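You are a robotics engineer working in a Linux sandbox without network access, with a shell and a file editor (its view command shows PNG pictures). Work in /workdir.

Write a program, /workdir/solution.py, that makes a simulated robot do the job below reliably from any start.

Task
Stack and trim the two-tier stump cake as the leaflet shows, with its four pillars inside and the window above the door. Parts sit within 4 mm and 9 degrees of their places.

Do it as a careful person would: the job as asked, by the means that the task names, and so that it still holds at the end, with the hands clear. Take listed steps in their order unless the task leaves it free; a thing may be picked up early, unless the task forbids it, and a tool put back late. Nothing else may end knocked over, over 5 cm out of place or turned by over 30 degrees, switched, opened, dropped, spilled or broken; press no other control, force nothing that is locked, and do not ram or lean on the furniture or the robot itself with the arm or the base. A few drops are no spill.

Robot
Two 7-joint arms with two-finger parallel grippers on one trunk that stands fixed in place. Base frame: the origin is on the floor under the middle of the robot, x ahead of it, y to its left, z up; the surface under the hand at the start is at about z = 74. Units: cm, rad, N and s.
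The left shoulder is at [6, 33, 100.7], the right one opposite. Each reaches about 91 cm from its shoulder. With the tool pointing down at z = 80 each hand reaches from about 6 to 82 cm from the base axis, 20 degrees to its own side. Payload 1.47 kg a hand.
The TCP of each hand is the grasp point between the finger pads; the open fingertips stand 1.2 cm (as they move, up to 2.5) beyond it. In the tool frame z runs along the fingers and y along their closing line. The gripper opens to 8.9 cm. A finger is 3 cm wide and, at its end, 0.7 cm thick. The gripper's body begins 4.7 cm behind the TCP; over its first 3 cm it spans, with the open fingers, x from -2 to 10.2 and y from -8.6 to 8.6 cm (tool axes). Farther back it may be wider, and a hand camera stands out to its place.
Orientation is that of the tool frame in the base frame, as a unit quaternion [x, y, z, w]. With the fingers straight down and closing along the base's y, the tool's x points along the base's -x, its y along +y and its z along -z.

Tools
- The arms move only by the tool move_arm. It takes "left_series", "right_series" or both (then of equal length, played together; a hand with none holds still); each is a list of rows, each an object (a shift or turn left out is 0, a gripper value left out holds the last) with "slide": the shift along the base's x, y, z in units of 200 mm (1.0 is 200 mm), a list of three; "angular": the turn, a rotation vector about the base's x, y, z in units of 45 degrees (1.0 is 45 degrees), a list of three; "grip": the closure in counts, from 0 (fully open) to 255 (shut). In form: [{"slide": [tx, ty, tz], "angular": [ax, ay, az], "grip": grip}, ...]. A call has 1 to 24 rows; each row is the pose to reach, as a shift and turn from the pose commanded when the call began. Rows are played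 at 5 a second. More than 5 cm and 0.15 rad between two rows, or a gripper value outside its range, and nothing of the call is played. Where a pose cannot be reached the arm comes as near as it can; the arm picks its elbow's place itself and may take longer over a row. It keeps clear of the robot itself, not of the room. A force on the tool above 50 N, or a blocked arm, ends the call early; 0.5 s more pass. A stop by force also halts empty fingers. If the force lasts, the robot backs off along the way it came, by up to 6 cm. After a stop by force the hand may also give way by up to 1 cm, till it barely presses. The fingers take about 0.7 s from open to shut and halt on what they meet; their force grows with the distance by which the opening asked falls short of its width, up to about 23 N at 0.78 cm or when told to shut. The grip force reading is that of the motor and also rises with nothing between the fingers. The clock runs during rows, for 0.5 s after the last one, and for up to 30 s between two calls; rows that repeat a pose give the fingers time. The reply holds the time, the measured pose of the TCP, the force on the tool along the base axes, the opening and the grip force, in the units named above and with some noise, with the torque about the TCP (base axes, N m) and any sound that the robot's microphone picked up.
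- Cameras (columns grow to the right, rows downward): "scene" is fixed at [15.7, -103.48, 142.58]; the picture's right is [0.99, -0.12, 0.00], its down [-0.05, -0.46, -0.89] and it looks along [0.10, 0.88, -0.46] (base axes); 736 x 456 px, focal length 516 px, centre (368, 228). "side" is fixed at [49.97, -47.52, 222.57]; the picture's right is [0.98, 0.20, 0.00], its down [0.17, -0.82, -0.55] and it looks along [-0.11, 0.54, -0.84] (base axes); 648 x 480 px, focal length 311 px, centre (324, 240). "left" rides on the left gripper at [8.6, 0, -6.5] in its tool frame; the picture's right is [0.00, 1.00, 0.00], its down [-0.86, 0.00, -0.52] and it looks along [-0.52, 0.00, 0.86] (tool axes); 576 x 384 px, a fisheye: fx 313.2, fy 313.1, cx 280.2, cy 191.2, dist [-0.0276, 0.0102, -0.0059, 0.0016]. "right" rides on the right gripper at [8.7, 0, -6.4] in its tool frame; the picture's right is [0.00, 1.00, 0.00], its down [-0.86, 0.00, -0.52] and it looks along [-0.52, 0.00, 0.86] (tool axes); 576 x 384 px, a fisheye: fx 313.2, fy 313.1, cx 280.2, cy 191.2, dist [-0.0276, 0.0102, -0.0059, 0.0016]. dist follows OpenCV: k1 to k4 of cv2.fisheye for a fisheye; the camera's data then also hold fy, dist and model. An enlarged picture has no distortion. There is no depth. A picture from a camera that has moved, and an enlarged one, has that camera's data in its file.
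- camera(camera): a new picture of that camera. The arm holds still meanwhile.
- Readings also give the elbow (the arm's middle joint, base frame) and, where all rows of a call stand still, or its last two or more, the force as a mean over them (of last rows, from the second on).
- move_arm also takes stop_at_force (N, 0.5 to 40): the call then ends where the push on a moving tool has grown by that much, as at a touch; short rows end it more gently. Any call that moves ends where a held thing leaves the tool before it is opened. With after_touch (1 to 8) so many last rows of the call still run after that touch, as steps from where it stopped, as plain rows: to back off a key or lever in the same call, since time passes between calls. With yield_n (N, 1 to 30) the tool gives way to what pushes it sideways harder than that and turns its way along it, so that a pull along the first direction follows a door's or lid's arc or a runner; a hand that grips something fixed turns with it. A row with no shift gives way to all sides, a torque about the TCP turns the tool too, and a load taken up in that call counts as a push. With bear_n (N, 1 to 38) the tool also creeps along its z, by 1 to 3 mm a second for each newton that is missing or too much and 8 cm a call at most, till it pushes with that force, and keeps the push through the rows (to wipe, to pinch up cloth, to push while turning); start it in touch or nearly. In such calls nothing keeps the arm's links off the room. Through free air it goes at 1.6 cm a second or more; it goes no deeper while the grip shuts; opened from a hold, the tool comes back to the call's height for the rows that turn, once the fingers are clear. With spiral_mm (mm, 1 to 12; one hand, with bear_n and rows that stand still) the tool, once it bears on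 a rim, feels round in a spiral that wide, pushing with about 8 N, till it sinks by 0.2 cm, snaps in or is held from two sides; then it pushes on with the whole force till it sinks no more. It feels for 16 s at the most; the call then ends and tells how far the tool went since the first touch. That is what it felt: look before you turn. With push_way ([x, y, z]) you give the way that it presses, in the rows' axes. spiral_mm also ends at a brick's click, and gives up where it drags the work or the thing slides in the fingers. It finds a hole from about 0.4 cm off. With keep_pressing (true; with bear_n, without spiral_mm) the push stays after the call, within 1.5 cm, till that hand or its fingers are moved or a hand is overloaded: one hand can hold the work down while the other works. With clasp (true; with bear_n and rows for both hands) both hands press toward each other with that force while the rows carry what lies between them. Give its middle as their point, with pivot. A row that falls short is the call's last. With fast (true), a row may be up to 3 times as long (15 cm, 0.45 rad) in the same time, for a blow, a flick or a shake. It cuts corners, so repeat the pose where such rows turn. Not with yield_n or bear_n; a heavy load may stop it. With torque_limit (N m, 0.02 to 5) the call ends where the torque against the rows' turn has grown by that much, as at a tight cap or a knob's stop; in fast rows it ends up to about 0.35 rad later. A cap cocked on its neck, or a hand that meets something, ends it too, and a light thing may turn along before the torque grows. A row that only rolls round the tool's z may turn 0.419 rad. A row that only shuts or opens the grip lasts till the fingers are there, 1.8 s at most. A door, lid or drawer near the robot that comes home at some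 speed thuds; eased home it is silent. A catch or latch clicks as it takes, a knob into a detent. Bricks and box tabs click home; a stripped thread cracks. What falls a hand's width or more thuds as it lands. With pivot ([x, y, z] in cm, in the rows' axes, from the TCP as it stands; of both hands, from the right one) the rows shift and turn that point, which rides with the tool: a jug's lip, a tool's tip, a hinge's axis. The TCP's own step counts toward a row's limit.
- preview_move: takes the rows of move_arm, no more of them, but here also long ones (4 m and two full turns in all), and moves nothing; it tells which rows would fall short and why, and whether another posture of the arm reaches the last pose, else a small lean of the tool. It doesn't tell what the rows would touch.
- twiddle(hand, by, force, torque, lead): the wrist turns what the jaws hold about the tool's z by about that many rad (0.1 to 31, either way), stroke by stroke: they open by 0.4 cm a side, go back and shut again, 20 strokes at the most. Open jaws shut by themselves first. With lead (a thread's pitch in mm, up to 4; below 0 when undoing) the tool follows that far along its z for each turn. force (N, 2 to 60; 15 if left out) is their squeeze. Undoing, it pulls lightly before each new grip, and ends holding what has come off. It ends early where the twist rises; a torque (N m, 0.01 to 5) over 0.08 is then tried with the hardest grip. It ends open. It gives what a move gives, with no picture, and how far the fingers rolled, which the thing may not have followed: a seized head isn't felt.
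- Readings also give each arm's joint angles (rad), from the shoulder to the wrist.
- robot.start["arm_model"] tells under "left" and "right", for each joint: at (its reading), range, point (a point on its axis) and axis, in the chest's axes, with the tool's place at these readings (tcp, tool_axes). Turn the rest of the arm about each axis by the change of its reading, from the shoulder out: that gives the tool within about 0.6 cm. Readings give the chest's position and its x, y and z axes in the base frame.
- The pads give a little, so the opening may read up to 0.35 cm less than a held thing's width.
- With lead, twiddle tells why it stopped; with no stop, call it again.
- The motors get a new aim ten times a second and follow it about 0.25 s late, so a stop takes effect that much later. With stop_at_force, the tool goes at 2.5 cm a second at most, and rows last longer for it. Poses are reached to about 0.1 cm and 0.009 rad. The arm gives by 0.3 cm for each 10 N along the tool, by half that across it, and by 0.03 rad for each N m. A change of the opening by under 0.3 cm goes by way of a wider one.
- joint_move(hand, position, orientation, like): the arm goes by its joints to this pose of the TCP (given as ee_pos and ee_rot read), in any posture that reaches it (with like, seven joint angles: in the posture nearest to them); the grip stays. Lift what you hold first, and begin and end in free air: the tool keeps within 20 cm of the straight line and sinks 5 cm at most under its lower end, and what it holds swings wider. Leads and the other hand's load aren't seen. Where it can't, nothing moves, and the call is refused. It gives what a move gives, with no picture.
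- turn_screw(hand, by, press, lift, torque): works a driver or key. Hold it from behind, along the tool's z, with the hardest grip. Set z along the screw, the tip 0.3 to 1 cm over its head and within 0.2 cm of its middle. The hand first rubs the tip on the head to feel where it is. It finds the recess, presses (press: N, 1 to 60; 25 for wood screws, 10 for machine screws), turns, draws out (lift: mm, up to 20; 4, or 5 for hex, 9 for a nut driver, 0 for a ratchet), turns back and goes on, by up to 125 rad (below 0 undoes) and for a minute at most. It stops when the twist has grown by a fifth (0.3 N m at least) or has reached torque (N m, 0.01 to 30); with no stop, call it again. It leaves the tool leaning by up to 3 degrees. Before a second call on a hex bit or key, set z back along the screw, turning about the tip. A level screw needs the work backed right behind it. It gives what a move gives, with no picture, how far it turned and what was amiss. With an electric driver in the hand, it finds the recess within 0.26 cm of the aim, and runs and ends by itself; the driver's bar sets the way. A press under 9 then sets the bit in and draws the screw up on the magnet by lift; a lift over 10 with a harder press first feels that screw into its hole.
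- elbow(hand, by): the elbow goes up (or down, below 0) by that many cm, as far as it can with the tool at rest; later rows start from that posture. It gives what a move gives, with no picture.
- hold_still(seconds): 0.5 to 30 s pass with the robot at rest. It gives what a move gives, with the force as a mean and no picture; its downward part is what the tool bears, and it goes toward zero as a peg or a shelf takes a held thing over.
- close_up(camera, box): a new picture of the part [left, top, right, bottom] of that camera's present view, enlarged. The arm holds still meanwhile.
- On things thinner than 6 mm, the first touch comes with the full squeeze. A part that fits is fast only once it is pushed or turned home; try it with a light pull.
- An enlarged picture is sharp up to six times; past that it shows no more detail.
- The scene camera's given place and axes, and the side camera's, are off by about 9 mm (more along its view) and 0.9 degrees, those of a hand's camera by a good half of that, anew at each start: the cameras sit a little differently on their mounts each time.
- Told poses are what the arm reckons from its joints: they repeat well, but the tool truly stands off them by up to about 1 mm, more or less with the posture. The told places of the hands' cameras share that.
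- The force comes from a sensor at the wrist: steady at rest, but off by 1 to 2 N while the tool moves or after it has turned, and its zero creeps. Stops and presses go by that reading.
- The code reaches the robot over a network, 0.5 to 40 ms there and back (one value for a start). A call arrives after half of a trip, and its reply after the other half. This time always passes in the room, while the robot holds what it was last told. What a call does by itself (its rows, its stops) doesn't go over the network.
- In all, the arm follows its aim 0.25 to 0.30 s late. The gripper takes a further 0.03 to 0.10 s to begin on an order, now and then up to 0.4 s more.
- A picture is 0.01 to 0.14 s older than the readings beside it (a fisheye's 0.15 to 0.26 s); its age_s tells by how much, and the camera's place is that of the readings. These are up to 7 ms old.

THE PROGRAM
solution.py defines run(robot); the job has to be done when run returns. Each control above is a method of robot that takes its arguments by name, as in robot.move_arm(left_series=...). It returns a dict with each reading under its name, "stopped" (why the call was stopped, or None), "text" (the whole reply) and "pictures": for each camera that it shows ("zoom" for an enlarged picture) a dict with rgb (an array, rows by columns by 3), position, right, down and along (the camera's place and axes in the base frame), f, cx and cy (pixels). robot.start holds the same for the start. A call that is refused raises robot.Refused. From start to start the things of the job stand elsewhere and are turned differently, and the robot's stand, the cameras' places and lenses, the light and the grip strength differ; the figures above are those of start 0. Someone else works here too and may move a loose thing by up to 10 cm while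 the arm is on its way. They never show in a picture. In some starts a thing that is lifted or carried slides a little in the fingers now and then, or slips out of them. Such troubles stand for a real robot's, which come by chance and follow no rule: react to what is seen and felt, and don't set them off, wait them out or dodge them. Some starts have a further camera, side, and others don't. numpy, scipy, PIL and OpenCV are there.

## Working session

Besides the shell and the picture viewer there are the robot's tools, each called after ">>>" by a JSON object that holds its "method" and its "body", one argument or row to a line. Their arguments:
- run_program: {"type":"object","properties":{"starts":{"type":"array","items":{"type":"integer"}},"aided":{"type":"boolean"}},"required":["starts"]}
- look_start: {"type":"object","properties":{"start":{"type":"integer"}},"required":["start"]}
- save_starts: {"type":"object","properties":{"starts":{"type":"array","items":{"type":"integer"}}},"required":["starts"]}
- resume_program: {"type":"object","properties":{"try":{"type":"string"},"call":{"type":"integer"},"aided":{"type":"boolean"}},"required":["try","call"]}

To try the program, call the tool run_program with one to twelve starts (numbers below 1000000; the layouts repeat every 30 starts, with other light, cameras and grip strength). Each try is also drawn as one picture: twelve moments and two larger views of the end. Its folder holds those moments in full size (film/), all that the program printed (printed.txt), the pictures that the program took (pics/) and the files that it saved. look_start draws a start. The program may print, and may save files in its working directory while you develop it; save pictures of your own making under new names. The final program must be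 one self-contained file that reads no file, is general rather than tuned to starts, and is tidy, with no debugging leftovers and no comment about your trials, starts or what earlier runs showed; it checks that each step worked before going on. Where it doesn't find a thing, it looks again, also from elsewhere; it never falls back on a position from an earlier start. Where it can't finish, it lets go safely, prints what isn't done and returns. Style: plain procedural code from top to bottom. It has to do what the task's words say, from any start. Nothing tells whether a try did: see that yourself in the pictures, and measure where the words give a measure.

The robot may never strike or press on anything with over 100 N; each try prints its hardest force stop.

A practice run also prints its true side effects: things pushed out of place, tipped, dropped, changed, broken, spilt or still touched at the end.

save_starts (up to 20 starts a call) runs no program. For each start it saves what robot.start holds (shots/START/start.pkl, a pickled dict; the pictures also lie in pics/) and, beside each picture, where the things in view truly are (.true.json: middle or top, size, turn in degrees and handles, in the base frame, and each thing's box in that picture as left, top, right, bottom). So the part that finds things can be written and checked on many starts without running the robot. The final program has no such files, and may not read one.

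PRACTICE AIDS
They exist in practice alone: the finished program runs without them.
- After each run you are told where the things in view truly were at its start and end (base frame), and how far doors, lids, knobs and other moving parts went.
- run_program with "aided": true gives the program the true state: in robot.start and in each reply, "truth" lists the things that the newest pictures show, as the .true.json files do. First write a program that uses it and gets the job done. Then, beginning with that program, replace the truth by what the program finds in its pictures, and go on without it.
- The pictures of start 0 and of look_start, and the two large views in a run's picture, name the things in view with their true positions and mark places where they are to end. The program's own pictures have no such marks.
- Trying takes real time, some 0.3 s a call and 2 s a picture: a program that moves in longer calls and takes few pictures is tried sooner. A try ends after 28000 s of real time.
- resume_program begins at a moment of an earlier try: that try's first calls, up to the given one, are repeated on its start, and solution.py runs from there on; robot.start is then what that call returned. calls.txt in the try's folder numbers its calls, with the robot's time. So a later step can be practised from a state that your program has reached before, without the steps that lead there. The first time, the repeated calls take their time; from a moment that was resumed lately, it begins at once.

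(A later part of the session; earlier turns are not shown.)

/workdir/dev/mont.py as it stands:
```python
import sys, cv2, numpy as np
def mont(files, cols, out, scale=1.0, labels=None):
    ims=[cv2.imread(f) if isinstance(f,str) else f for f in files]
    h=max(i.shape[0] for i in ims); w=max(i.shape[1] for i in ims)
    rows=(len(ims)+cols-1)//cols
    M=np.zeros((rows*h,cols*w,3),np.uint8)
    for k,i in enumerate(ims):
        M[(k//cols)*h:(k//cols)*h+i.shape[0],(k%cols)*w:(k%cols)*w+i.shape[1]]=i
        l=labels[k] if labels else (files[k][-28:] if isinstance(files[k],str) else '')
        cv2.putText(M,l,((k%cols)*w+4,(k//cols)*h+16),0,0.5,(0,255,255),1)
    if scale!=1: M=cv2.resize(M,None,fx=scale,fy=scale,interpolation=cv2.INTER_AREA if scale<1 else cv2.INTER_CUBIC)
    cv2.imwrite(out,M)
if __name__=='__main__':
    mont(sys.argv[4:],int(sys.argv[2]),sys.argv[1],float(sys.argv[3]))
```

```bash
cd /workdir/dev && cat src/e_task.py
```

```text
# ---------------------------------------------------------------- choosing grips

# For each part: the way it goes in (its own axes), how deep, and the sideways offsets tried if it won't.
ROUND_TRIES = [(0, 0), (0.2, 0), (-0.2, 0), (0, 0.2), (0, -0.2), (0.4, 0), (-0.4, 0)]
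SLOT_TRIES = [(0, 0), (0.09, 0), (-0.09, 0), (0.18, 0), (-0.18, 0), (0.27, 0)]
WAYS = {
    "pillar": ((0, 0, -1), 9.0, ROUND_TRIES),
    "tier": ((0, 0, -1), 1.0, ROUND_TRIES),
    "door": ((0, 1, 0), 2.8, SLOT_TRIES),
    "fungus": ((0, 1, 0), 2.8, SLOT_TRIES),
    "toadstool": ((0, 0, -1), 2.13, ROUND_TRIES),
    "candle": ((0, 0, -1), 2.0, ROUND_TRIES),
}
HOVER = 7.0
SOFT = 0.92  # The fingers press cake and marzipan to about this share of their width.


def grips_of(kind):
    """The ways to hold a part, as tool poses in its frame. Grips of a family differ only by a spin."""
    grips = []

    def add(tips, width, cost, spins=(0,), slack=1.2, lead=0.0, carry_only=False):
        family, pressed = len(grips), width if kind in RACK_PLACES else SOFT * width
        grips.extend(dict(tool=turn(z=spin) @ tips @ shift(z=-fingertip(pressed)), width=width, pressed=pressed,
                          opening=min(FULL_OPEN, width + slack), cost=cost, lead=lead, family=family,
                          carry_only=carry_only) for spin in spins)

    around = range(0, 360, 15)
    if kind in ("pillar", "candle"):
        radius, top = (0.9, 9.15) if kind == "pillar" else (0.45, 6.2)
        for pitch in (0, 12, -12):
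            add(shift(z=top - 1.6) @ aim(0, pitch), 2 * radius, abs(pitch) / 8, around)
        for pitch in (45, 60):
            bite = (radius - 0.12) / (math.sin(math.radians(pitch)) + math.cos(math.radians(pitch)))
            add(shift(z=top - 1.2) @ aim(0, pitch) @ shift(1.55 - bite, 0, bite), 2 * radius, 5 + pitch / 30, around)
    elif kind == "tier":
        for heading in around:
            if abs(abs((heading + 90) % 360 - 180) - 79) > 35:
                add(shift(z=2.8) @ aim(heading) @ shift(2.4), 8.85, 0, lead=2.1)
    elif kind == "toadstool":
        for pitch, slack in itertools.product((38, 50, 28, 62, 73), (1.2, 0.7)):
            add(shift(z=2.67) @ aim(0, pitch) @ shift(0.4, 0, 0.75), 3.2, abs(pitch - 42) / 15 + 1.2 - slack, around, slack)
        for pitch in (55, 73, 90, -55, -73, -90):
            add(shift(z=0.4) @ aim(0, pitch) @ shift(0, 0, 0.3), 1.7, 1.5, (0, 180), 0.8, carry_only=True)
            add(shift(z=2.67) @ aim(0, pitch) @ shift(0, 0, 0.7), 3.2, 1, (0, 180), carry_only=True)
    elif kind == "fungus":
        for lift, slack in itertools.product((0, 0.2, 0.4), (1.2, 0.7)):
            extra = 4 * lift + 1.2 - slack
            for pitch, y, cost in ((4, -1.7, 0), (0, -1.7, 0.2), (11, -1.55, 0.8), (-8, -1.9, 0.8)):
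                z = -0.42 + lift + 1.55 * math.sin(math.radians(abs(pitch)))
                add(shift(0, y, z) @ aim(90, pitch), 4.76, cost + extra, slack=slack)
            for heading, pitch in itertools.product((90, 270, 60, 120, 240, 300), (0, 20, -20)):
                add(shift(0, -1.27, -0.42 + lift) @ aim(heading, pitch) @ shift(-0.9 * np.sign(pitch), 0, -abs(pitch) / 85),
                    4.76 if heading % 90 == 0 else 4.5, 0.5 + extra + abs(pitch) / 20, slack=slack, carry_only=True)
        for heading in (90, 270):
            add(shift(0, 1.8, -0.35) @ aim(heading), 1.58, 1.5, slack=1.0, carry_only=True)
    else:
        for pitch, slack in itertools.product((15, 10, 22, 30), (1.4, 0.8)):
            corner = shift(0, -0.08, -1.8 + 2.7 * math.tan(math.radians(pitch)))
            add(corner @ aim(90, pitch) @ shift(1.55), 3.58, abs(pitch - 15) / 10 + 1.4 - slack, slack=slack)
        for heading, pitch in itertools.product((90, 270), range(-100, 101, 20)):
            add(shift(0, -0.46, 0.2) @ aim(heading, pitch) @ shift(z=0.9), 3.58, 1, slack=1.4, carry_only=True)
        for heading in (0, 180):
            add(shift(0, -0.46, 1.0) @ aim(heading), 0.93, 1.5, carry_only=True)
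    return grips


def stop_short(thing, part_pose, tool):
    """How far short of its place a part must be let go, so that the fingers stay off the cake."""
    if thing["kind"] != "pillar":
        return 0.0
    points = apply(tool, hand_skin(1.8))
    points = points[norm(points[:, :2] - things_of("cake")[0]["pose"][:2, 3], axis=1) < 10.5]
    return max(0.0, part_pose[2, 3] + 9.35 - points[:, 2].min(initial=np.inf))


def grip_costs(thing, pose, grips, hands, placing):
    """For each hand, how awkward each grip is with the part at a pose; infinite if it can't be made."""
    way, depth, _ = WAYS[thing["kind"]]
    way = pose[:3, :3] @ way
    unsure = [other for other in state["things"] if other["kind"] == "board" or other.get("rough")]
    firm = obstacles(thing, *unsure)
    table = [body for body in firm if body[1]["colour"] == "table"]
    firm = [body for body in firm if body[1]["colour"] != "table"]
    soft = [body for other in unsure if other is not thing and other["pose"] is not None
            for body in placed(other["shape"], other["pose"])]
    costs, ends = np.full(len(grips), np.inf), []
    for k, grip in enumerate(grips):
        tool = pose @ grip["tool"]
        if placing:
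            tool = shift(*-way * stop_short(thing, pose, tool)) @ tool
        stations = [tool @ shift(grip["lead"], 0, -back) for back in (0, HOVER / 2, HOVER)]
        stations += [shift(*-way * (depth + 1.5)) @ pose @ grip["tool"] if placing else shift(z=6) @ tool]
        ends += [tool, stations[2], stations[3]]
        lean = 180 - tilt_of(tool)
        if lean > 75 or (placing and grip["carry_only"]):
            continue
        opened = hand_skin(grip["opening"])
        points = np.vstack([apply(tool, hand_skin(grip["pressed"])), apply(tool, opened)])
        if clearance(points, table, enough=1) < 0.03:
            continue
        points = np.vstack([points] + [apply(station, opened) for station in stations])
        gap = clearance(points, firm, enough=1.2)
        if gap > 0.1:
            soft_gap = clearance(points, soft, enough=0.5)
            costs[k] = (2 * (1.2 - gap) + 4 * (0.5 - max(soft_gap, 0)) + 6 * (soft_gap < 0) + lean / 45
                        + (0 if placing else grip["cost"] + 2 * thing["misses"].count(grip["family"])))
    result, good = {hand: costs.copy() for hand in hands}, np.flatnonzero(costs < np.inf)
    for hand in hands if len(good) else ():
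        joints, awkward = postures(hand, [ends[3 * k + n] for k in good for n in range(3)])
        for k, three, cost in zip(good, joints.reshape(-1, 3, 7), awkward.reshape(-1, 3).max(1)):
            smooth = abs(three - three[0]).max() < 0.7
            result[hand][k] += cost if cost < np.inf and smooth and arm_clearance(hand, three, firm + table) > 0.7 else np.inf
    return result


def best_pair(grips, first, second):
    """The cheapest (cost, hand, grip, other grip) of one family that serves at two poses."""
    best = (np.inf, None, None, None)
    families = np.array([grip["family"] for grip in grips])
    for hand, family in itertools.product(first, np.unique(families)):
        members = np.flatnonzero(families == family)
        i, j = (members[costs[hand][members].argmin()] for costs in (first, second))
        cost = first[hand][i] + second[hand][j] + 0.4 * (hand != state["busy"])
        if cost < best[0]:
            best = (cost, hand, grips[i], grips[j])
    return best


def free_spots(thing):
    """Resting poses for a part on free, easily reached bits of the table."""
    bodies = [body for body in obstacles(thing) if body[1]["colour"] != "table"]
    grid = table_grid()[::15, ::15].reshape(-1, 3)
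    spots = [spot for spot in grid + (0, 0, state["table"] + 0.5) if spot[0] > grid[0, 0] + 8 and abs(spot[1]) < 50]
    spots = [(clearance(spot[None], bodies, enough=11) - 0.1 * norm(abs(spot[:2]) - (48, 25)), spot) for spot in spots]
    rest = RESTING[thing["kind"]][1][0]
    corners = corners_of(thing["shape"], rest)
    rest = shift(*-corners.mean(0)[:2], -0.5 - corners[:, 2].min()) @ rest
    chosen = []
    for room, spot in sorted(spots, key=lambda entry: -entry[0]):
        if room > 3 and len(chosen) < 2 and all(norm(spot - other) > 15 for other in chosen):
            chosen.append(spot)
    return [shift(*spot) @ turn(z=yaw) @ rest for spot in chosen for yaw in range(0, 360, 45)]


def plan_for(thing, goal):
    """The hand and grip to take a part with, where to take it, and whether that is its place."""
    grips = grips_of(thing["kind"])
    taking, placing = grip_costs(thing, thing["pose"], grips, HANDS, False), grip_costs(thing, goal, grips, HANDS, True)
    cost, hand, grip, other = best_pair(grips, taking, placing)
    best = (cost, hand, grip, other, goal, True)
    if cost > 7 and thing["kind"] in ("door", "fungus", "toadstool"):
        for spot in free_spots(thing):
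            resting = grip_costs(thing, spot, grips, HANDS, False)
            cost, hand, grip, other = best_pair(grips, taking, resting)
            cost += 0.3 * best_pair(grips, resting, placing)[0] + 2
            if cost < best[0]:
                best = (cost, hand, grip, other, spot, False)
    cost, hand, grip, other, target, final = best
    if cost == np.inf:
        return None
    return dict(hand=hand, grip=grip, final=final, cost=cost, target=target @ other["tool"] @ inv(grip["tool"]))


# ---------------------------------------------------------------- taking and placing

def neighbours(thing):
    """What may hide a thing in a picture."""
    loads = [body for other in state["things"] if other["held"] and other is not thing
             for body in placed(other["shape"], tool_of(other["held"][0]) @ other["held"][1])]
    return loads + obstacles(thing, *things_of("room", "board"))


def upright_axes(thing, pose):
    """The base's axes at the middle of a part."""
    return shift(*apply(pose, thing["shape"][0]["middle"]))


def locate(thing):
    """Makes sure of a part's pose, looking for it anew if need be. False if it can't be found."""
    kind = thing["kind"]
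    for again in range(3):
        if again:
            take_stock()
        if thing["base"] and thing["base"]["pose"][2, 3] > 0:
            return True
        if kind == "tier" and thing["pose"] is not None and measure_tier(thing):
            return True
        while kind != "tier" and not thing["base"] and thing["pose"] is not None:
            if inspect(thing, apply(thing["pose"], thing["shape"][0]["middle"])):
                thing["rough"] = False
                return True
            thing["pose"] = state["places"][kind].pop(0) if state["places"][kind] else None
    return False


def measure_tier(tier):
    pics = []
    for _ in range(2):
        pic = view(HANDS, corners_of(tier["shape"], tier["pose"]), pics, skip=[tier])
        if not pic:
            return False
        pics.append(pic)
    x, y, z = apply(tier["pose"], (0, 0, TIER_HEIGHT))
    pose, _ = find_tier("tier", pics, grid_of((x - 5, x + 5), (y - 5, y + 5)), z + np.arange(-1.5, 1.6, 0.75))
    pose, support = fit(pics, tier["shape"], pose, (1, 1, 1, 8, 8, 8), neighbours(tier), reach=1.0)
    if support > 0.55:
        tier["pose"] = pose
    return support > 0.55


def holds(hand, grip):
    return abs(opening_of(hand) - grip["pressed"]) < 0.35 + 0.08 * grip["pressed"]


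def let_go(hand, thing, grip):
    """Opens the fingers a little and draws the hand back."""
    tool = tool_of(hand)
    if thing["held"]:
        thing["pose"], thing["held"] = tool @ thing["held"][1], None
    set_opening(hand, grip["opening"])
    if grip["lead"]:
        slide(hand, tool @ shift(grip["lead"]), step=0.7)
    slide(hand, tool @ shift(grip["lead"], 0, -HOVER), step=1.5, settle=2)


def grasp(thing, hand, grip):
    """Measures a part once more from just above and grips it."""
    state["busy"] = hand
    if not travel(hand, thing["pose"] @ grip["tool"] @ shift(grip["lead"], 0, -HOVER)):
        return False
    set_opening(hand, grip["opening"])
    pic = zoom(hand, corners_of(thing["shape"], thing["pose"], 1.0))
    sigma = (0.4, 0.4, 0.02, 1.5, 1.5, 0.1) if thing["base"] else (0.3, 0.3, 0.03, 0.5, 0.5, 2)
    starts = [(x, y, 0, 0, 0, 0) for x, y in ((0.8, 0), (-0.8, 0), (0, 0.8), (0, -0.8))]
    pose, support = best_fit([pic], thing["shape"], thing["pose"], sigma, neighbours(thing),
                             upright_axes(thing, thing["pose"]), starts)
    if support < 0.55:
        return False
    thing["pose"], before = pose, pose @ grip["tool"] @ shift(grip["lead"])
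    free = slide(hand, before @ shift(z=-4.5), step=1.5) and slide(hand, before @ shift(z=-0.8), step=0.4, guard=4)
    if free and not slide(hand, before, step=0.1, guard=3):
        free = (inv(before) @ tool_of(hand))[2, 3] > -0.3
        slide(hand, tool_of(hand) @ shift(z=-0.1))
    if free and grip["lead"]:
        free = slide(hand, tool_of(hand) @ shift(-grip["lead"]), step=0.3, guard=5)
    if free:
        set_opening(hand, 0)
    if not free or not holds(hand, grip):
        let_go(hand, thing, grip)
        return False
    thing["held"], thing["from"], thing["base"] = (hand, inv(tool_of(hand)) @ pose), (pose, thing["base"]), None
    return True


def lift(hand):
    slide(hand, shift(z=3) @ tool_of(hand), step=0.6)
    slide(hand, shift(z=3) @ tool_of(hand), step=1.5)


def measure_held(thing, grip):
    """Measures how a part sits in the fingers, where it may have slid. False if it isn't seen there."""
    hand, held = thing["held"]
    share = 1 if thing["kind"] in RACK_PLACES else np.clip(opening_of(hand) / grip["width"], 0.85, 1)
    shape = [moved(piece, inv(held) @ np.diag([1, share, 1, 1]) @ held) for piece in thing["shape"]]
    tool, others = tool_of(hand), neighbours(thing)
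    pic, axes = zoom(hand, corners_of(shape, tool @ held, 0.8)), tool @ shift(z=fingertip(grip["pressed"]) - 0.8)
    pose, support = fit([pic], shape, tool @ held, (0.04, 0.1, 0.04, 0.4, 0.4, 1), others, 0.3, axes)
    slid = norm((inv(axes) @ pose @ inv(tool @ held) @ axes)[[0, 2], 3]) > 0.15
    if slid or support < 0.8:
        starts = [(0, 0, 0.6, 0, 0, 0), (0, 0, 0, 0, 10, 0), (0, 0, 0, 0, -10, 0), (0.6, 0, 0, 0, 0, 0), (-0.6, 0, 0, 0, 0, 0)]
        loose = best_fit([pic], shape, tool @ held, (0.2, 0.1, 0.4, 1, 5, 3), others, axes, starts)
        if loose[1] > support + (0 if slid else 0.08):
            pose, support = loose
    if support > 0.5:
        thing["held"] = hand, inv(tool) @ pose
    return support > 0.5


def measure_base(base, hand, like):
    """Looks at the holes of the tier that a part goes onto, and corrects the cake's pose."""
    cake = things_of("cake")[0]
    for again in range(3):
        if again:
            pose = find_cake([snap(hand)] if again == 1 else survey())
            if pose is not None:
                move_thing(cake, pose)
        covered = base is cake and things_of("tier")[0]["done"]
        points = corners_of(base["shape"][-2:], base["pose"], 1.0) if covered else hole_places(base)
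        pic = view([hand], points, skip=[base], like=like)
        if pic:
            pose, support = fit([pic], base["shape"], base["pose"], (0.5, 0.5, 0.03, 0.05, 0.05, 1), neighbours(base))
            if support > 0.55:
                move_thing(cake, pose @ inv(base["pose"]) @ cake["pose"])
                return True
    return False


def short_by(thing, goal):
    """How far a held part still is from its place, along the way it goes in."""
    hand, held = thing["held"]
    return (goal - tool_of(hand) @ held)[:3, 3] @ goal[:3, :3] @ WAYS[thing["kind"]][0]


def feel_in(thing, grip, goal, depth):
    """Pokes gently around a hole or slot till the held part's tip is in. Returns the tool's pose for home."""
    hand, held = thing["held"]
    way, _, tries = WAYS[thing["kind"]]
    way, home = goal[:3, :3] @ way, goal @ inv(held)
    unsure = np.array([0.0, 0, 1]) if abs(way[2]) < 0.5 else np.cross(home[:3, 1], way)
    unsure /= norm(unsure)
    for a, b in tries:
        line = shift(*(a * unsure + b * np.cross(way, unsure))) @ home
        slide(hand, shift(*-way * (depth + 0.45)) @ line, step=0.4)
        if slide(hand, shift(*-way * (depth - 0.6)) @ line, step=0.08, guard=2.5) or short_by(thing, goal) < depth - 0.45:
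            return line
        if not holds(hand, grip):
            break
        slide(hand, shift(*-way * 0.5) @ tool_of(hand), step=0.3)
    return None


def push_home(thing, grip, goal, line, end):
    """Pushes a part on till it is end cm short of its place, easing it sideways where it binds."""
    hand, way = thing["held"][0], goal[:3, :3] @ WAYS[thing["kind"]][0]
    across = np.cross(line[:3, 1], way) / norm(np.cross(line[:3, 1], way))
    for ease in (0, 0.08, -0.08, 0.16, -0.16):
        eased = shift(*ease * across) @ line
        if ease:
            slide(hand, shift(*-way * (short_by(thing, goal) + 0.2)) @ eased)
        went = short_by(thing, goal) < end + 0.9 or slide(hand, shift(*-way * (end + 0.8)) @ eased, step=0.25, guard=4)
        if went and slide(hand, shift(*-way * end) @ eased, step=0.08, guard=3) or short_by(thing, goal) < max(end, 0) + 0.25:
            break
    return holds(hand, grip) and short_by(thing, goal) < max(end, 0) + 0.5


def insert(thing, plan, base):
    """Carries a held part to the cake, measures both, and puts it in. False if it is still out."""
    hand, grip = plan["hand"], plan["grip"]
    way, depth, _ = WAYS[thing["kind"]]
    seat = inv(base["pose"]) @ plan["target"]
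    for _ in range(3):
        if not holds(hand, grip) or not measure_base(base, hand, base["pose"] @ seat @ grip["tool"]):
            return False
        goal = base["pose"] @ seat
        before = shift(z=0.6) @ goal @ shift(*-np.array(way) * (depth + 1.2))
        if holds(hand, grip) and travel(hand, before @ inv(thing["held"][1])) and holds(hand, grip) and measure_held(thing, grip):
            slide(hand, before @ inv(thing["held"][1]), step=1.0)
            line = feel_in(thing, grip, goal, depth)
            if line is not None and push_home(thing, grip, goal, line, stop_short(thing, goal, line) or -0.4):
                return True
            slide(hand, tool_of(hand) @ thing["held"][1] @ shift(*-np.array(way) * (depth + 1.2 - short_by(thing, goal)))
                  @ inv(thing["held"][1]), step=0.5)
    return False


def set_down(thing, grip, pose, rack=None):
    """Lowers a held part till it rests at about a pose, on the table or in the rack, and lets go."""
    hand = thing["held"][0]
    if travel(hand, shift(z=4) @ pose @ inv(thing["held"][1])) and holds(hand, grip):
        measure_held(thing, grip)
        rest = feel_in(thing, grip, pose, RACK_TOP - RACK_FLOOR) if rack else pose @ inv(thing["held"][1])
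        if rest is not None and slide(hand, shift(z=0.6) @ rest, step=0.4, guard=3):
            slide(hand, shift(z=-0.3) @ rest, step=0.08, guard=2.5)
            thing["base"] = rack
    let_go(hand, thing, grip)


def sits(thing, hand, goal):
    """Checks in pictures whether a part that was let go sits at its place: "home", "partly" or None."""
    points, axes, way = corners_of(thing["shape"], goal, 0.8), upright_axes(thing, goal), np.array(WAYS[thing["kind"]][0])
    sigma = (0.1, 0.1, 0.3, 0.3, 0.3, 0.1) if thing["kind"] == "pillar" else (0.3, 0.3, 0.15, 4, 4, 4)
    starts = [np.r_[goal[:3, :3] @ way * -out, 0, 0, 0] for out in (0.7, 1.4)]
    pics, verdict = [zoom(hand, points)], None
    while True:
        pose, support = best_fit(pics, thing["shape"], goal, sigma, neighbours(thing), axes, starts)
        error = inv(goal) @ pose
        off = apply(error, thing["shape"][0]["middle"]) - thing["shape"][0]["middle"]
        turned = norm(turn_of(error)) if thing["kind"] in ("door", "fungus", "tier") else tilt_of(error)
        if support > 0.45:
            thing["pose"] = pose
            if norm(off) < (0.25 if len(pics) == 1 else 0.35) and turned < 8:
                return "home"
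            verdict = "partly" if norm(np.cross(off, way)) < 0.5 and turned < 15 else None
        pic = view([hand], points, pics, skip=[thing]) if len(pics) == 1 else None
        if not pic:
            return verdict
        pics.append(pic)


def settle(thing, plan, goal):
    """Lets go of a part that has been put in, and pushes it on if it stands out. True if it is home."""
    hand, grip = plan["hand"], plan["grip"]
    for _ in range(3):
        let_go(hand, thing, grip)
        verdict = sits(thing, hand, goal)
        if verdict != "partly" or thing["kind"] in ("tier", "pillar") or not grasp(thing, hand, grip):
            return verdict == "home"
        way = goal[:3, :3] @ WAYS[thing["kind"]][0]
        push_home(thing, grip, goal, shift(*way * short_by(thing, goal)) @ tool_of(hand), -0.4)
    let_go(hand, thing, grip)
    return sits(thing, hand, goal) == "home"


def fit_part(kind, base, seat):
    """Puts one part of a kind at its seat on the large or the small tier, trying again as needed."""
    for _ in range(8):
        thing = min((thing for thing in things_of(kind) if not thing["done"]),
                    key=lambda thing: (len(thing["misses"]), thing["pose"] is None))
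        if not locate(thing):
            return False
        plan = plan_for(thing, base["pose"] @ seat)
        if plan is None:
            thing["misses"].append(None)
            continue
        hand, grip, spin = plan["hand"], plan["grip"], inv(base["pose"] @ seat) @ plan["target"]
        if not grasp(thing, hand, grip):
            thing["misses"].append(grip["family"])
            if thing["base"] and len(thing["misses"]) > 1:
                thing["base"] = None
                take_stock()
            continue
        lift(hand)
        if not plan["final"]:
            set_down(thing, grip, plan["target"])
        elif insert(thing, plan, base):
            if settle(thing, plan, base["pose"] @ seat @ spin):
                thing["done"], thing["base"] = True, base
                return True
        elif holds(hand, grip):
            thing["misses"].append(grip["family"])
            set_down(thing, grip, *thing["from"])
        else:
            thing["held"] = None
            take_stock()
    return False


def prepare(robot):
    """Finds the cake, calibrates both hand cameras on it and surveys the table."""
    start = robot.start
    state.clear()
    state.update({"robot": robot, "readings": dict(start), "table": 74.0, "things": [], "surveys": 0, "places": {},
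                  "busy": None, "arm": {hand: read_arm(start, hand) for hand in HANDS},
                  "offset": {hand: np.zeros(3) for hand in HANDS}, "mount": {hand: np.eye(4) for hand in HANDS}})
    state["first"] = {hand: read_picture(hand, start["pictures"][hand], tool_of(hand), opening_of(hand)) for hand in HANDS}
    state["table tint"] = {hand: table_tint(pic) for hand, pic in state["first"].items()}
    cake = add_thing("cake", find_cake([state["first"]["right"]]))
    if cake["pose"] is None:
        return False
    room = add_thing("room", find_leaflet(list(state["first"].values()), cake))
    for hand in HANDS:
        pose = calibrate(hand, cake)
        if pose is None:
            return False
        if hand == HANDS[0]:
            cake["pose"] = pose
            state["table"] = room["pose"][2, 3] = pose[2, 3] - CAKE_HEIGHT
        else:
            state["offset"][hand] = (cake["pose"][:3, 3] - pose[:3, 3]).clip(-0.4, 0.4)
    rack = add_thing("rack", shift(z=-100))
    for kind, places in RACK_PLACES.items():
        for x, y in places:
            add_thing(kind, rack["pose"] @ shift(x, y, RACK_FLOOR), base=rack)
    for kind in ("tier", "ring", "door") + ("fungus",) * 3 + ("toadstool",) * 2:
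        add_thing(kind)
    take_stock()
    return True


def run(robot):
    if not prepare(robot):
        print("Nothing is done: the large tier could not be found and measured.")
        return
    cake, tier = things_of("cake")[0], things_of("tier")[0]
    steps = [("pillar", cake, shift(x, y, -9.0)) for x, y in PILLAR_HOLES]
    steps += [("tier", cake, TIER_SEAT), ("door", cake, DOOR_SLOT)]
    steps += [("fungus", cake, slot) for slot in FUNGUS_SLOTS]
    steps += [("toadstool", cake, shift(x, y)) for x, y in TOADSTOOL_HOLES]
    steps += [("candle", tier, shift(x, y, TIER_HEIGHT - WAYS["candle"][1])) for x, y in CANDLE_HOLES]
    while steps and fit_part(*steps[0]):
        steps.pop(0)
    for hand in HANDS:
        park(hand)
    print("Not done: " + ", ".join(kind for kind, _, _ in steps) if steps else "The cake is stacked and trimmed.")
```

```bash
cd /workdir && ls runs; cat dev/wrap.py; cat dev/dl.py; cat dev/ed.py; cat dev/build.sh; ls runs/009_start4 | head -30
```

```text
002_start0
003_start0
004_start1
005_start1
006_start1
007_start1
008_start1
009_start1
009_start2
009_start4


# ================================================================ DEV ONLY
import pickle as _pk, time as _tm, os as _os, traceback as _tb, functools as _ft, sys as _sys
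_L=dict(n=0,calls=[],lines=[],depth=0,t0=_tm.time(),truth={},ims=0,treal=0.0)
_OUT=_os.environ.get('DEVOUT','.')
def _log(*a):
    _L['lines'].append('%4d %5.0f '%(_L['n'],state.get('readings',{}).get('time_s',0))+' '*_L['depth']+' '.join(str(x) for x in a))
def _r(v,n=2): return np.round(np.asarray(v,float),n).tolist()
def _ps(T): return None if T is None else '%s h%.1f t%.1f'%(_r(T[:3,3]),math.degrees(math.atan2(T[1,0],T[0,0])),tilt_of(T))
def _six(D): return _r(D[:3,3])+_r(turn_of(D),1)
_call0=call
def call(control,**kw):
    t=_tm.time(); _L['n']+=1
    try: r=_call0(control,**kw)
    except Exception as e:
        _L['calls'].append((control,kw,('refused',str(e)))); _log('REFUSED',control,str(e)[:200]); raise
    _L['treal']+=_tm.time()-t
    _L['calls'].append((control,kw,{k:(v if k!='pictures' else {a:{c:d for c,d in b.items() if c!='rgb'} for a,b in v.items()}) for k,v in r.items()}))
    if r['stopped']:
        h='left' if 'left_series' in kw or kw.get('hand')=='left' else 'right'
        _log('stop',str(r['stopped'])[:90] if 'changed by as much' not in r['stopped'] else 'touch',kw.get('stop_at_force'),_r(tool_of(h)[:3,3]),'F',r.get(h+'_wrist_force'))
    for l in r['text'].split('\n'):
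        if 'sound' in l.lower() or 'thud' in l or 'heard' in l: _log('SOUND',l[:150])
    return r
_L['fits']=[]; _L['pics']=[]
def _slim(p): return {k:v for k,v in p.items() if k!='rgb' and isinstance(k,str) and k not in COLOURS}
def _kind(shape): return next((k for k,v in SHAPES.items() if v is shape),shape)
_rp0=read_picture
def read_picture(*a):
    p=_rp0(*a); p['n']=_L['n']; _L['pics'].append(_slim(p)); return p
_fit0=fit
def fit(pics,shape,pose,sigma,others=(),reach=0.6,axes=None):
    P,q=_fit0(pics,shape,pose,sigma,others,reach,axes)
    who=_sys._getframe(1).f_code.co_name
    if who=='best_fit': who=_sys._getframe(2).f_code.co_name+'+'
    if who!='recognise' and not any(f['n']==_L['n'] and f['who']==who for f in _L['fits'][-1:]):
        _L['fits'].append(dict(n=_L['n'],who=who,pics=[_slim(p) for p in pics],kind=_kind(shape),pose=pose,sigma=sigma,others=list(others),reach=reach,axes=axes,out=P,q=q,tint=state['table tint']))
    if who not in('recognise',):
        A=pose if axes is None else axes
        _log('fit',who,_six(inv(A)@P@inv(pose)@A),'sup %.2f'%q)
        _save(pics[-1],shape,P,others,who)
    return P,q
def _save(pic,shape,P,others,who):
    im=np.ascontiguousarray(pic['rgb'][...,::-1].clip(0,255).astype(np.uint8))
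    e=find_edges(pic,shape,P,list(others),0.12)
    if e:
        w=apply(P,e['points'])
        for u,r,k in zip(project(pic,w),misfit(e,w),e['worth']):
            cv2.circle(im,tuple(np.round(u*4).astype(int)),6 if pic['dist'] is None else 2,(0,255,0) if abs(r)<.07 and k>.12 else (255,0,255),-1,cv2.LINE_AA,2)
    cv2.imwrite(_OUT+'/f%04d_%s.jpg'%(_L['n'],who),im,[1,85])
def _trace(name,show=None,pre=None):
    f=globals()[name]
    def g(*a,**k):
        if pre: _log(name,pre(*a,**k))
        _L['depth']+=1
        try: r=f(*a,**k)
        finally: _L['depth']-=1
        s=show(r,*a,**k) if show else r
        if s is not None: _log(name,'->',s)
        return r
    globals()[name]=g
def _rec(r,thing,pics,mid):
    _save(pics[-1],thing['shape'],r[0],[],'rec%d'%_L['ims']); _L['ims']+=1
    return '%s %s %.2f n%d'%(thing['kind'],_ps(r[0]),r[1],len(pics))
_trace('recognise',_rec)
_trace('calibrate',lambda r,h,c:'%s %s mount %s'%(h,_ps(r),_six(state['mount'][h])))
_trace('find_tier',lambda r,k,p,*a,**kw:'%s %s %.2f'%(k,_ps(r[0]),r[1]) if _L['depth']!=1 or state['surveys'] else None)
_trace('find_rack',lambda r,*a:str(_ps(r)))
_trace('find_leaflet',lambda r,*a:_ps(r))
_trace('find_ring',lambda r,*a:str(_ps(r)))
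_trace('find_boards',lambda r,*a:[(_ps(p),_r(s[0]['corners'][-1,:2]*2,1)) for p,s in r])
_trace('free_move',lambda r,h,g:None if r else 'FAILED %s to %s from %s'%(h,_ps(g),_ps(tool_of(h))))
_trace('go_to_best',lambda r,*a:None if r else 'FAILED')
_trace('plan_for',lambda r,t,g:'NONE' if r is None else '%s fam%d c%.1f final %s w%.1f pick %s put %s'%(r['hand'],r['grip']['family'],r['cost'],r['final'],r['grip']['opening'],_ps(t['pose']@r['grip']['tool']),_ps(r['target']@r['grip']['tool'])))
_MID={'door':('door',(0,0,-.1)),'fungus':('fungus',(0,-.125,.15)),'toadstool':('toadstool',(0,0,.92)),'pillar':('pillar',(0,0,4.575)),'tier':('small',(0,0,2.65)),'candle':('candle',(0,0,3.75)),'cake':('large',(0,0,-5.1))}
def _err(kind,P):
    T=next((c[2]['truth'] for c in _L['calls'][::-1] if c[0] in('camera','close_up') and 'truth' in c[2]),None)
    if T is None or P is None: return ''
    T=[t for t in (T['things'] if isinstance(T,dict) else T) if _MID[kind][0] in t['name'] and 'board' not in t['name']]
    if not T: return 'unseen'
    c=apply(P,_MID[kind][1]); t=min(T,key=lambda t:norm(c-t['centre']))
    return 'ERR %s yaw %.0f/%.0f tilt %.0f/%.0f'%(_r(c-t['centre']),math.degrees(math.atan2(P[1,0],P[0,0])),t['yaw'],tilt_of(P),t['tilt'])
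_trace('grasp',lambda r,t,h,g:'%s open %.2f at %s %s'%(r,opening_of(h),_ps(t['pose']),_err(t['kind'],t['pose'])))
_trace('measure_held',lambda r,t,g:'%s %s'%(r,_err(t['kind'],tool_of(t['held'][0])@t['held'][1])))
_trace('measure_base',lambda r,b,*a:'%s %s'%(r,_err(b['kind'],b['pose'])))
_trace('sits',lambda r,t,h,g:'%s %s %s'%(r if r=='home' else 'FALSE '+str(r),_six(inv(g)@t['pose']),_err(t['kind'],t['pose'])))
_trace('feel_in',lambda r,t,g,goal,d:'FAILED' if r is None else 'in at %s'%_six(inv(goal)@tool_of(t['held'][0])@t['held'][1]))
_trace('push_home',lambda r,t,g,goal,*a:'%s end %s'%(r,_six(inv(goal)@tool_of(t['held'][0])@t['held'][1])))
for _n in('inspect','locate','insert','measure_tier'): _trace(_n,lambda r,*a,**k:None if r else 'FALSE')
_trace('take_stock',lambda r:None,lambda:'')
_trace('set_down',lambda r,*a:None,lambda t,g,p,*a:_ps(p))
_trace('fit_part',lambda r,*a:None if r else 'FAILED',lambda k,b,s:'=== '+k)
_run0=run
def run(robot):
    try: _run0(robot)
    except BaseException: _log(_tb.format_exc()); print(_tb.format_exc()[-700:])
    open(_OUT+'/log.txt','w').write('\n'.join(_L['lines'])+'\n')
    _pk.dump((_L['calls'],robot.start),open(_OUT+'/calls.pkl','wb'))
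    _pk.dump(_L['fits'],open(_OUT+'/fits.pkl','wb'))
    _pk.dump(dict(pics=[_slim(p) for p in _L['pics']],tint=state['table tint'],mount=state['mount'],offset=state['offset'],table=state['table']),open(_OUT+'/pics.pkl','wb'))
    bad=[l[11:].strip()[:60] for l in _L['lines'] if any(w in l for w in('FAIL','FALSE','REFUSED','NONE','False','SOUND'))]
    print('calls',_L['n'],'sim %.0f real %.0f robot %.0f'%(state['readings']['time_s'],_tm.time()-_L['t0'],_L['treal']),'flags',len(bad),bad[:4])
"""offline helpers: loads the src pieces into this namespace"""
import glob,json,pickle,os,sys,time
_d=os.path.dirname(os.path.abspath(__file__))
for _f in sorted(glob.glob(_d+'/src/*.py')): exec(compile(open(_f).read(),_f,'exec'))
from mont import mont
np.set_printoptions(precision=3,suppress=True,linewidth=160)
def reset():
    state.update({'offset':{h:np.zeros(3) for h in HANDS},'mount':{h:np.eye(4) for h in HANDS},'table':74.0,'table tint':{},'fisheye':{}})
def load_start(n):
    reset(); s=pickle.load(open(f'/workdir/shots/{n}/start.pkl','rb')); out={}
    for h in HANDS:
        T=shift(*s[h+'_ee_pos']); T[:3,:3]=Rotation.from_quat(s[h+'_ee_rot']).as_matrix()
        out[h]=read_picture(h,s['pictures'][h],T,8.88); state['table tint'][h]=table_tint(out[h])
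    return s,out
def load_png(f,hand,opening=8.88):
    d=json.load(open(f[:-4]+'.json')); d['rgb']=cv2.imread(f)[...,::-1]
    p=read_picture(hand,d,np.eye(4),opening); return read_picture(hand,d,p['told']@inv(LENS),opening)
def draw(pic,shape,pose,others=(),im=None,reach=0.12):
    im=np.ascontiguousarray(pic['rgb'][...,::-1].clip(0,255).astype(np.uint8)) if im is None else im
    e=find_edges(pic,shape,pose,list(others),reach)
    if e:
        w=apply(pose,e['points'])
        for u,r,k in zip(project(pic,w),misfit(e,w),e['worth']):
            cv2.circle(im,tuple(np.round(u*4).astype(int)),6 if pic['dist'] is None else 2,(0,255,0) if abs(r)<.07 and k>.12 else (255,0,255),-1,cv2.LINE_AA,2)
    return im

def load_fits(run):
    """recorded fit inputs of a run, with their pictures"""
    run=glob.glob('/workdir/runs/%s*'%run)[0]
    calls,start=pickle.load(open(run+'/calls.pkl','rb'))
    files=dict(zip([k+1 for k,c in enumerate(calls) if c[0] in('camera','close_up') and not isinstance(c[2],tuple)],sorted((f for f in glob.glob(run+'/pics/*.png') if '/000_' not in f),key=lambda f:int(os.path.basename(f).split('_')[0]))))
    fits=pickle.load(open(run+('/fits.pkl' if os.path.exists(run+'/fits.pkl') else '/replay/fits.pkl'),'rb'))
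    for f in fits:
        for p in f['pics']: p['file']=files.get(p['n'])
    return fits
def wake(f):
    state['table tint']=f['tint']
    for p in f['pics']:
        p['rgb']=cv2.GaussianBlur(np.asarray(cv2.imread(p['file'])[...,::-1],np.float32),(0,0),0.6 if p['dist'] is not None else 1.0)
    f['shape']=SHAPES[f['kind']] if isinstance(f['kind'],str) else f['kind']
    return f
def six(D): return np.r_[D[:3,3].round(2),turn_of(D).round(1)]

def load_pics(run):
    """all pictures of a run by call number (rgb loaded by pic(n))"""
    run=glob.glob('/workdir/runs/%s*'%run)[0]
    calls,start=pickle.load(open(run+'/calls.pkl','rb'))
    files=dict(zip([k+1 for k,c in enumerate(calls) if c[0] in('camera','close_up') and not isinstance(c[2],tuple)],sorted((f for f in glob.glob(run+'/pics/*.png') if '/000_' not in f),key=lambda f:int(os.path.basename(f).split('_')[0]))))
    d=pickle.load(open(run+('/pics.pkl' if os.path.exists(run+'/pics.pkl') else '/replay/pics.pkl'),'rb'))
    state.update({'table tint':d['tint'],'mount':d['mount'],'offset':d['offset'],'table':d['table']})
    P={p['n']:p for p in d['pics'] if p['n']}
    def pic(n):
        p=P[n]; p['file']=files[n]
        if 'rgb' not in p: p['rgb']=cv2.GaussianBlur(np.asarray(cv2.imread(p['file'])[...,::-1],np.float32),(0,0),0.6 if p['dist'] is not None else 1.0)
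        t=calls[n-1][2].get('truth'); p['truth']=t['things'] if isinstance(t,dict) else t
        return p
    return pic,sorted(P),calls
def wire(p,shape,pose,others=(),gamma=0.7):
    im=cv2.imread(p['file']); im=(255*(im/im.max())**gamma).astype(np.uint8)
    return draw(p,shape,pose,others,im)
def edit(f,*pairs):
    f='/workdir/dev/'+f; s=open(f).read()
    for a,b in pairs:
        assert s.count(a)==1,(f,s.count(a),a)
        s=s.replace(a,b)
    open(f,'w').write(s)
def swap(f,start,end,new):
    f='/workdir/dev/'+f; s=open(f).read(); a=s.index(start); b=s.index(end,a+1) if end else len(s)
    open(f,'w').write(s[:a]+new+s[b:])
#!/bin/bash
cd /workdir/dev
if [ "$1" = final ]; then cat src/*.py > ../solution.py; else cat src/*.py wrap.py $1 > ../solution.py; fi
python3 -m py_compile ../solution.py && wc -l ../solution.py
calls.pkl
calls.txt
f0004_calibrate.jpg
f0007_calibrate.jpg
f0010_calibrate.jpg
f0013_calibrate.jpg
f0016_calibrate.jpg
f0019_calibrate.jpg
f0024_calibrate.jpg
f0027_calibrate.jpg
f0030_calibrate.jpg
f0033_calibrate.jpg
f0036_calibrate.jpg
f0039_calibrate.jpg
f0059_find_rack.jpg
f0059_rec0.jpg
f0059_rec1.jpg
f0059_rec2.jpg
f0059_rec3.jpg
f0059_rec4.jpg
f0059_rec5.jpg
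f0065_grasp+.jpg
f0075_measure_base.jpg
f0077_measure_held.jpg
f0086_sits+.jpg
f0090_grasp+.jpg
f0100_measure_base.jpg
f0102_measure_held.jpg
f0111_sits+.jpg
f0115_grasp+.jpg
```

```bash
cd /workdir && grep -n "tier" runs/009_start4/log.txt | head -40; tail -120 runs/009_start4/log.txt | cut -c1-260
```

```text
1:   0     0 find_tier -> cake [51.6, -1.0, 84.2] h-90.0 t0.0 0.82
18:  59    77  find_tier -> cake [52.0, 0.0, 84.21] h-90.0 t0.0 0.79
19:  59    77  find_tier -> tier [61.8, -32.0, 78.01] h-105.0 t0.0 0.75
80: 160   255 fit_part === tier
81: 168   266    find_tier -> tier [61.6, -32.0, 78.01] h-107.5 t0.0 0.88
82: 168   266    fit measure_tier [-0.21, 0.09, 0.02, 0.3, 0.2, -3.6] sup 0.96
127: 271   418    find_tier -> tier [61.84, -32.2, 77.41] h-107.5 t0.0 0.81
128: 271   418    fit measure_tier [0.1, -0.27, 0.49, -2.4, -4.3, -1.7] sup 0.50
129: 271   418   measure_tier -> FALSE
131: 291   445    find_tier -> cake [52.0, 0.0, 84.21] h-90.0 t0.0 0.68
132: 291   445    find_tier -> tier [61.87, -32.0, 78.01] h-102.5 t0.0 0.76
142: 299   467    find_tier -> tier [61.87, -32.0, 78.01] h-105.0 t0.0 0.86
143: 299   467    fit measure_tier [0.4, -0.05, 0.07, -0.6, -4.5, -3.8] sup 0.48
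144: 299   467   measure_tier -> FALSE
146: 319   492    find_tier -> cake [52.0, 0.0, 84.21] h-87.5 t0.0 0.68
147: 319   492    find_tier -> tier [61.87, -32.0, 78.01] h-102.5 t0.0 0.76
157: 327   512    find_tier -> tier [61.87, -32.0, 78.01] h-105.0 t0.0 0.87
158: 327   512    fit measure_tier [0.27, -0.04, -0.05, -0.2, -4.5, -2.9] sup 0.52
159: 327   512   measure_tier -> FALSE
  86   131   fit sits+ [-0.06, -0.02, 0.08, 0.0, -0.0, -0.0] sup 0.98
  86   131  sits -> home [0.04, -0.04, 0.08, 0.0, 0.0, -0.0] ERR [0.11, 0.08, 0.07] yaw -119/-142 tilt 0/0
  86   131 fit_part === pillar
  86   131  plan_for -> left fam0 c1.7 final True w3.0 pick [63.55, 35.87, 84.56] h137.1 t180.0 put [56.32, -2.0, 85.26] h-164.2 t180.0
  90   138   fit grasp+ [-0.04, -0.15, 0.0, 0.1, 0.1, -0.0] sup 0.94
  94   145  grasp -> True open 1.80 at [63.5, 35.72, 74.52] h-87.9 t0.1 ERR [0.11, 0.02, -0.01] yaw -88/-88 tilt 0/0
 100   156    fit measure_base [0.02, -0.04, 0.0, -0.0, 0.0, -0.0] sup 1.00
 100   156   measure_base -> True ERR [0.04, 0.12, 0.02] yaw -89/-89 tilt 0/0
 102   158    fit measure_held [-0.01, 0.04, -0.03, -0.0, 0.3, -0.0] sup 0.95
 102   158   measure_held -> True ERR [0.17, 0.03, 0.08] yaw -29/-29 tilt 0/0
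 105   164   feel_in -> in at [-0.05, -0.1, 8.43, -0.0, -0.1, 0.0]
 108   172   push_home -> True end [0.03, -0.02, 1.91, -0.0, 0.1, 0.1]
 111   175   fit sits+ [0.03, -0.06, 0.05, 0.0, 0.0, 0.0] sup 1.00
 111   175  sits -> home [0.05, -0.04, 0.05, 0.0, 0.0, 0.0] ERR [0.11, 0.11, 0.04] yaw -29/-29 tilt 0/0
 111   175 fit_part === pillar
 111   175  plan_for -> left fam0 c1.7 final True w3.0 pick [63.74, 30.67, 84.56] h137.1 t180.0 put [52.02, 2.12, 85.26] h105.8 t180.0
 115   185   fit grasp+ [0.0, -0.14, 0.0, 0.0, 0.0, -0.0] sup 0.94
 119   192  grasp -> True open 1.80 at [63.74, 30.54, 74.52] h-87.9 t0.1 ERR [0.14, 0.03, -0.01] yaw -88/-88 tilt 0/0
 125   198    fit measure_base [-0.03, 0.02, 0.01, -0.0, 0.0, -0.0] sup 1.00
 125   198   measure_base -> True ERR [0.06, 0.15, 0.02] yaw -89/-89 tilt 0/0
 127   200    fit measure_held [-0.03, -0.07, -0.04, -0.1, 0.1, 0.0] sup 0.93
 127   200   measure_held -> True ERR [0.08, 0.0, 0.04] yaw -120/-119 tilt 0/0
 130   206   feel_in -> in at [0.05, -0.04, 8.4, -0.1, -0.2, -0.4]
 133   214   push_home -> True end [0.02, -0.02, 1.69, 0.0, -0.1, 0.2]
 136   217   fit sits+ [-0.08, 0.0, 0.03, -0.0, -0.1, -0.0] sup 0.98
 136   217  sits -> home [0.03, -0.06, 0.03, 0.1, 0.0, -0.0] ERR [0.06, 0.16, 0.03] yaw -119/-116 tilt 0/0
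 136   217 fit_part === pillar
 136   217  plan_for -> left fam0 c1.7 final True w3.0 pick [63.93, 25.48, 84.56] h137.1 t180.0 put [52.09, -2.05, 85.27] h105.8 t180.0
 140   224   fit grasp+ [0.03, -0.14, 0.0, 0.1, 0.1, -0.0] sup 0.93
 144   231  grasp -> True open 1.80 at [63.95, 25.34, 74.52] h-87.9 t0.1 ERR [0.16, 0.03, -0.01] yaw -88/-88 tilt 0/0
 149   236    fit measure_base [0.01, 0.01, 0.0, -0.0, 0.0, -0.0] sup 1.00
 149   236   measure_base -> True ERR [0.07, 0.14, 0.02] yaw -89/-89 tilt 0/0
 151   238    fit measure_held [-0.01, -0.04, -0.02, -0.2, 0.1, 0.0] sup 0.95
 151   238   measure_held -> True ERR [0.14, -0.01, -0.01] yaw -119/-119 tilt 0/0
 154   244   feel_in -> in at [0.01, -0.04, 8.36, -0.0, -0.2, -0.1]
 157   252   push_home -> True end [0.02, -0.02, 1.87, -0.0, -0.2, 0.4]
 160   255   fit sits+ [0.0, 0.02, 0.05, -0.0, 0.0, -0.0] sup 0.96
 160   255  sits -> home [-0.02, -0.01, 0.05, 0.0, -0.0, -0.0] ERR [0.1, 0.06, 0.05] yaw -119/-114 tilt 0/0
 160   255 fit_part === tier
 168   266    find_tier -> tier [61.6, -32.0, 78.01] h-107.5 t0.0 0.88
 168   266    fit measure_tier [-0.21, 0.09, 0.02, 0.3, 0.2, -3.6] sup 0.96
 168   266  plan_for -> right fam1 c0.4 final True w8.9 pick [59.79, -30.42, 82.31] h143.9 t179.7 put [51.85, 0.66, 88.66] h165.7 t180.0
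 172   274   fit grasp+ [-0.06, 0.08, 0.05, 0.2, 0.8, 0.0] sup 0.86
 177   283  grasp -> True open 7.92 at [61.69, -31.74, 78.09] h-111.0 t0.6 ERR [0.11, 0.14, 0.14] yaw -111/-111 tilt 1/0
 182   290    fit measure_base [-0.03, -0.05, 0.01, -0.0, -0.0, 0.3] sup 1.00
 182   290   measure_base -> True ERR [0.02, 0.18, 0.03] yaw -89/-89 tilt 0/0
 184   292    fit measure_held [0.08, 0.14, 0.08, 0.1, -0.1, 0.0] sup 0.94
 184   292   measure_held -> True ERR [-0.01, 0.18, 0.16] yaw -89/-89 tilt 0/1
 187   298    stop touch 2.5 [51.85, 0.48, 89.51] F [0.1, 0.2, -3.1]
 190   304    stop touch 2.5 [51.73, 0.55, 89.54] F [0.7, 0.2, -2.5]
 193   308    stop touch 2.5 [52.11, 0.44, 90.04] F [0.2, -0.3, -1.4]
 196   312    stop touch 2.5 [51.98, 0.68, 90.07] F [0.1, 0.2, -2.2]
 199   316    stop touch 2.5 [51.91, 0.3, 90.02] F [-0.1, 0.0, -2.0]
 202   322    stop touch 2.5 [51.56, 0.58, 89.62] F [0.8, 0.5, -2.2]
 205   326    stop touch 2.5 [52.38, 0.43, 90.08] F [0.1, 0.2, -2.0]
 206   327   feel_in -> FAILED
 209   331    fit measure_base [0.06, -0.01, -0.01, -0.0, -0.0, -0.0] sup 1.00
 209   331   measure_base -> True ERR [0.02, 0.11, 0.02] yaw -89/-89 tilt 0/0
 211   333    fit measure_held [-0.0, 0.02, -0.0, -0.1, -0.1, 0.3] sup 0.94
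 211   333   measure_held -> True ERR [-0.04, 0.27, 0.15] yaw -89/-89 tilt 1/1
 214   339    stop touch 2.5 [51.87, 0.51, 89.54] F [0.1, 0.6, -2.7]
 217   344    stop touch 2.5 [51.69, 0.51, 89.51] F [1.0, 1.4, -2.5]
 220   349    stop touch 2.5 [52.16, 0.45, 90.07] F [0.2, -0.2, -2.2]
 223   353    stop touch 2.5 [51.92, 0.56, 89.7] F [0.1, -0.1, -3.3]
 226   358    stop touch 2.5 [51.8, 0.29, 90.06] F [0.1, -0.2, -2.0]
 229   362    stop touch 2.5 [51.53, 0.55, 90.09] F [-0.1, 0.2, -2.1]
 232   367    stop touch 2.5 [52.27, 0.38, 90.06] F [0.2, 0.1, -2.3]
 233   368   feel_in -> FAILED
 236   371    fit measure_base [-0.01, 0.03, 0.01, 0.0, -0.0, -0.0] sup 1.00
 236   371   measure_base -> True ERR [0.04, 0.12, 0.03] yaw -89/-89 tilt 0/0
 238   373    fit measure_held [0.03, 0.02, 0.01, 0.0, 0.3, 0.1] sup 0.94
 238   373   measure_held -> True ERR [-0.01, 0.28, 0.19] yaw -89/-89 tilt 0/0
 241   379    stop touch 2.5 [51.92, 0.5, 89.59] F [-0.1, 0.7, -2.5]
 244   384   feel_in -> in at [-0.14, -0.14, 0.54, -0.1, 0.2, -0.2]
 246   386    stop touch 3 [51.78, 0.47, 89.47] F [1.5, 2.9, -1.1]
 249   390    stop touch 3 [51.68, 0.49, 89.55] F [1.9, 3.2, -1.2]
 251   392    stop touch 4 [51.78, 0.47, 89.62] F [1.0, 3.6, -1.6]
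 254   396    stop touch 3 [51.68, 0.47, 89.59] F [2.8, 3.3, -0.8]
 256   398    stop touch 4 [51.73, 0.46, 89.63] F [1.6, 3.5, -1.6]
 256   398   push_home -> False end [-0.08, -0.22, 0.67, -0.1, 0.2, 0.3]
 257   399  insert -> FALSE
 257   399  set_down [61.69, -31.74, 78.09] h-111.0 t0.6
 261   403    fit measure_held [0.0, -0.02, 0.07, 0.2, -0.4, -0.3] sup 0.83
 261   403   measure_held -> True ERR [0.01, 0.22, 0.1] yaw -111/-111 tilt 0/1
 263   408   stop touch 2.5 [59.92, -30.63, 82.84] F [0.1, 0.0, -2.4]
 271   418    find_tier -> tier [61.84, -32.2, 77.41] h-107.5 t0.0 0.81
 271   418    fit measure_tier [0.1, -0.27, 0.49, -2.4, -4.3, -1.7] sup 0.50
 271   418   measure_tier -> FALSE
 271   418   take_stock 
 291   445    find_tier -> cake [52.0, 0.0, 84.21] h-90.0 t0.0 0.68
 291   445    find_tier -> tier [61.87, -32.0, 78.01] h-102.5 t0.0 0.76
 291   445     fit find_rack [-0.13, -0.02, -0.0, -0.0, -0.0, 0.2] sup 0.49
 291   445    find_rack -> [60.85, 33.13, 74.01] h-87.8 t0.0
 291   445    find_boards -> [('[43.9, 27.59, 74.01] h65.4 t0.0', [10.2, 10.4]), ('[42.37, -28.4, 74.01] h90.0 t0.0', [24.2, 10.0])]
 291   445    recognise -> door [47.83, 37.82, 76.76] h-145.4 t2.6 0.65 n2
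 291   445    recognise -> fungus [32.99, -9.17, 74.59] h39.5 t5.3 0.41 n4
 291   445    recognise -> fungus [58.29, -17.63, 74.64] h-91.4 t4.7 0.41 n3
 291   445    recognise -> fungus [48.06, -45.79, 74.58] h178.5 t2.6 0.54 n2
 291   445    recognise -> toadstool [35.29, 29.88, 74.82] h123.3 t74.2 0.43 n3
 291   445    recognise -> toadstool [49.21, 17.72, 74.95] h-91.8 t73.1 0.46 n3
 299   467    find_tier -> tier [61.87, -32.0, 78.01] h-105.0 t0.0 0.86
 299   467    fit measure_tier [0.4, -0.05, 0.07, -0.6, -4.5, -3.8] sup 0.48
 299   467   measure_tier -> FALSE
 299   467   take_stock 
 319   492    find_tier -> cake [52.0, 0.0, 84.21] h-87.5 t0.0 0.68
 319   492    find_tier -> tier [61.87, -32.0, 78.01] h-102.5 t0.0 0.76
 319   492     fit find_rack [-0.06, 0.14, -0.0, -0.0, -0.0, -0.0] sup 0.36
 319   492    find_rack -> [60.81, 33.07, 74.01] h-88.0 t0.0
 319   492    find_boards -> [('[43.86, 27.5, 74.01] h65.4 t0.0', [10.3, 10.3]), ('[42.37, -28.4, 74.01] h90.0 t0.0', [24.2, 10.0])]
 319   492    recognise -> door [47.82, 37.78, 76.77] h-144.5 t2.2 0.62 n3
 319   492    recognise -> fungus [32.98, -9.27, 74.62] h40.6 t2.0 0.42 n4
 319   492    recognise -> fungus [58.3, -17.6, 74.55] h-88.9 t0.9 0.52 n3
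 319   492    recognise -> fungus [48.09, -45.81, 74.57] h179.4 t2.5 0.56 n2
 319   492    recognise -> toadstool [35.21, 29.61, 74.81] h124.0 t70.2 0.41 n4
 319   492    recognise -> toadstool [49.11, 17.66, 75.0] h-93.4 t74.1 0.50 n4
 327   512    find_tier -> tier [61.87, -32.0, 78.01] h-105.0 t0.0 0.87
 327   512    fit measure_tier [0.27, -0.04, -0.05, -0.2, -4.5, -2.9] sup 0.52
 327   512   measure_tier -> FALSE
 327   512  locate -> FALSE
 327   512 fit_part -> FAILED
```

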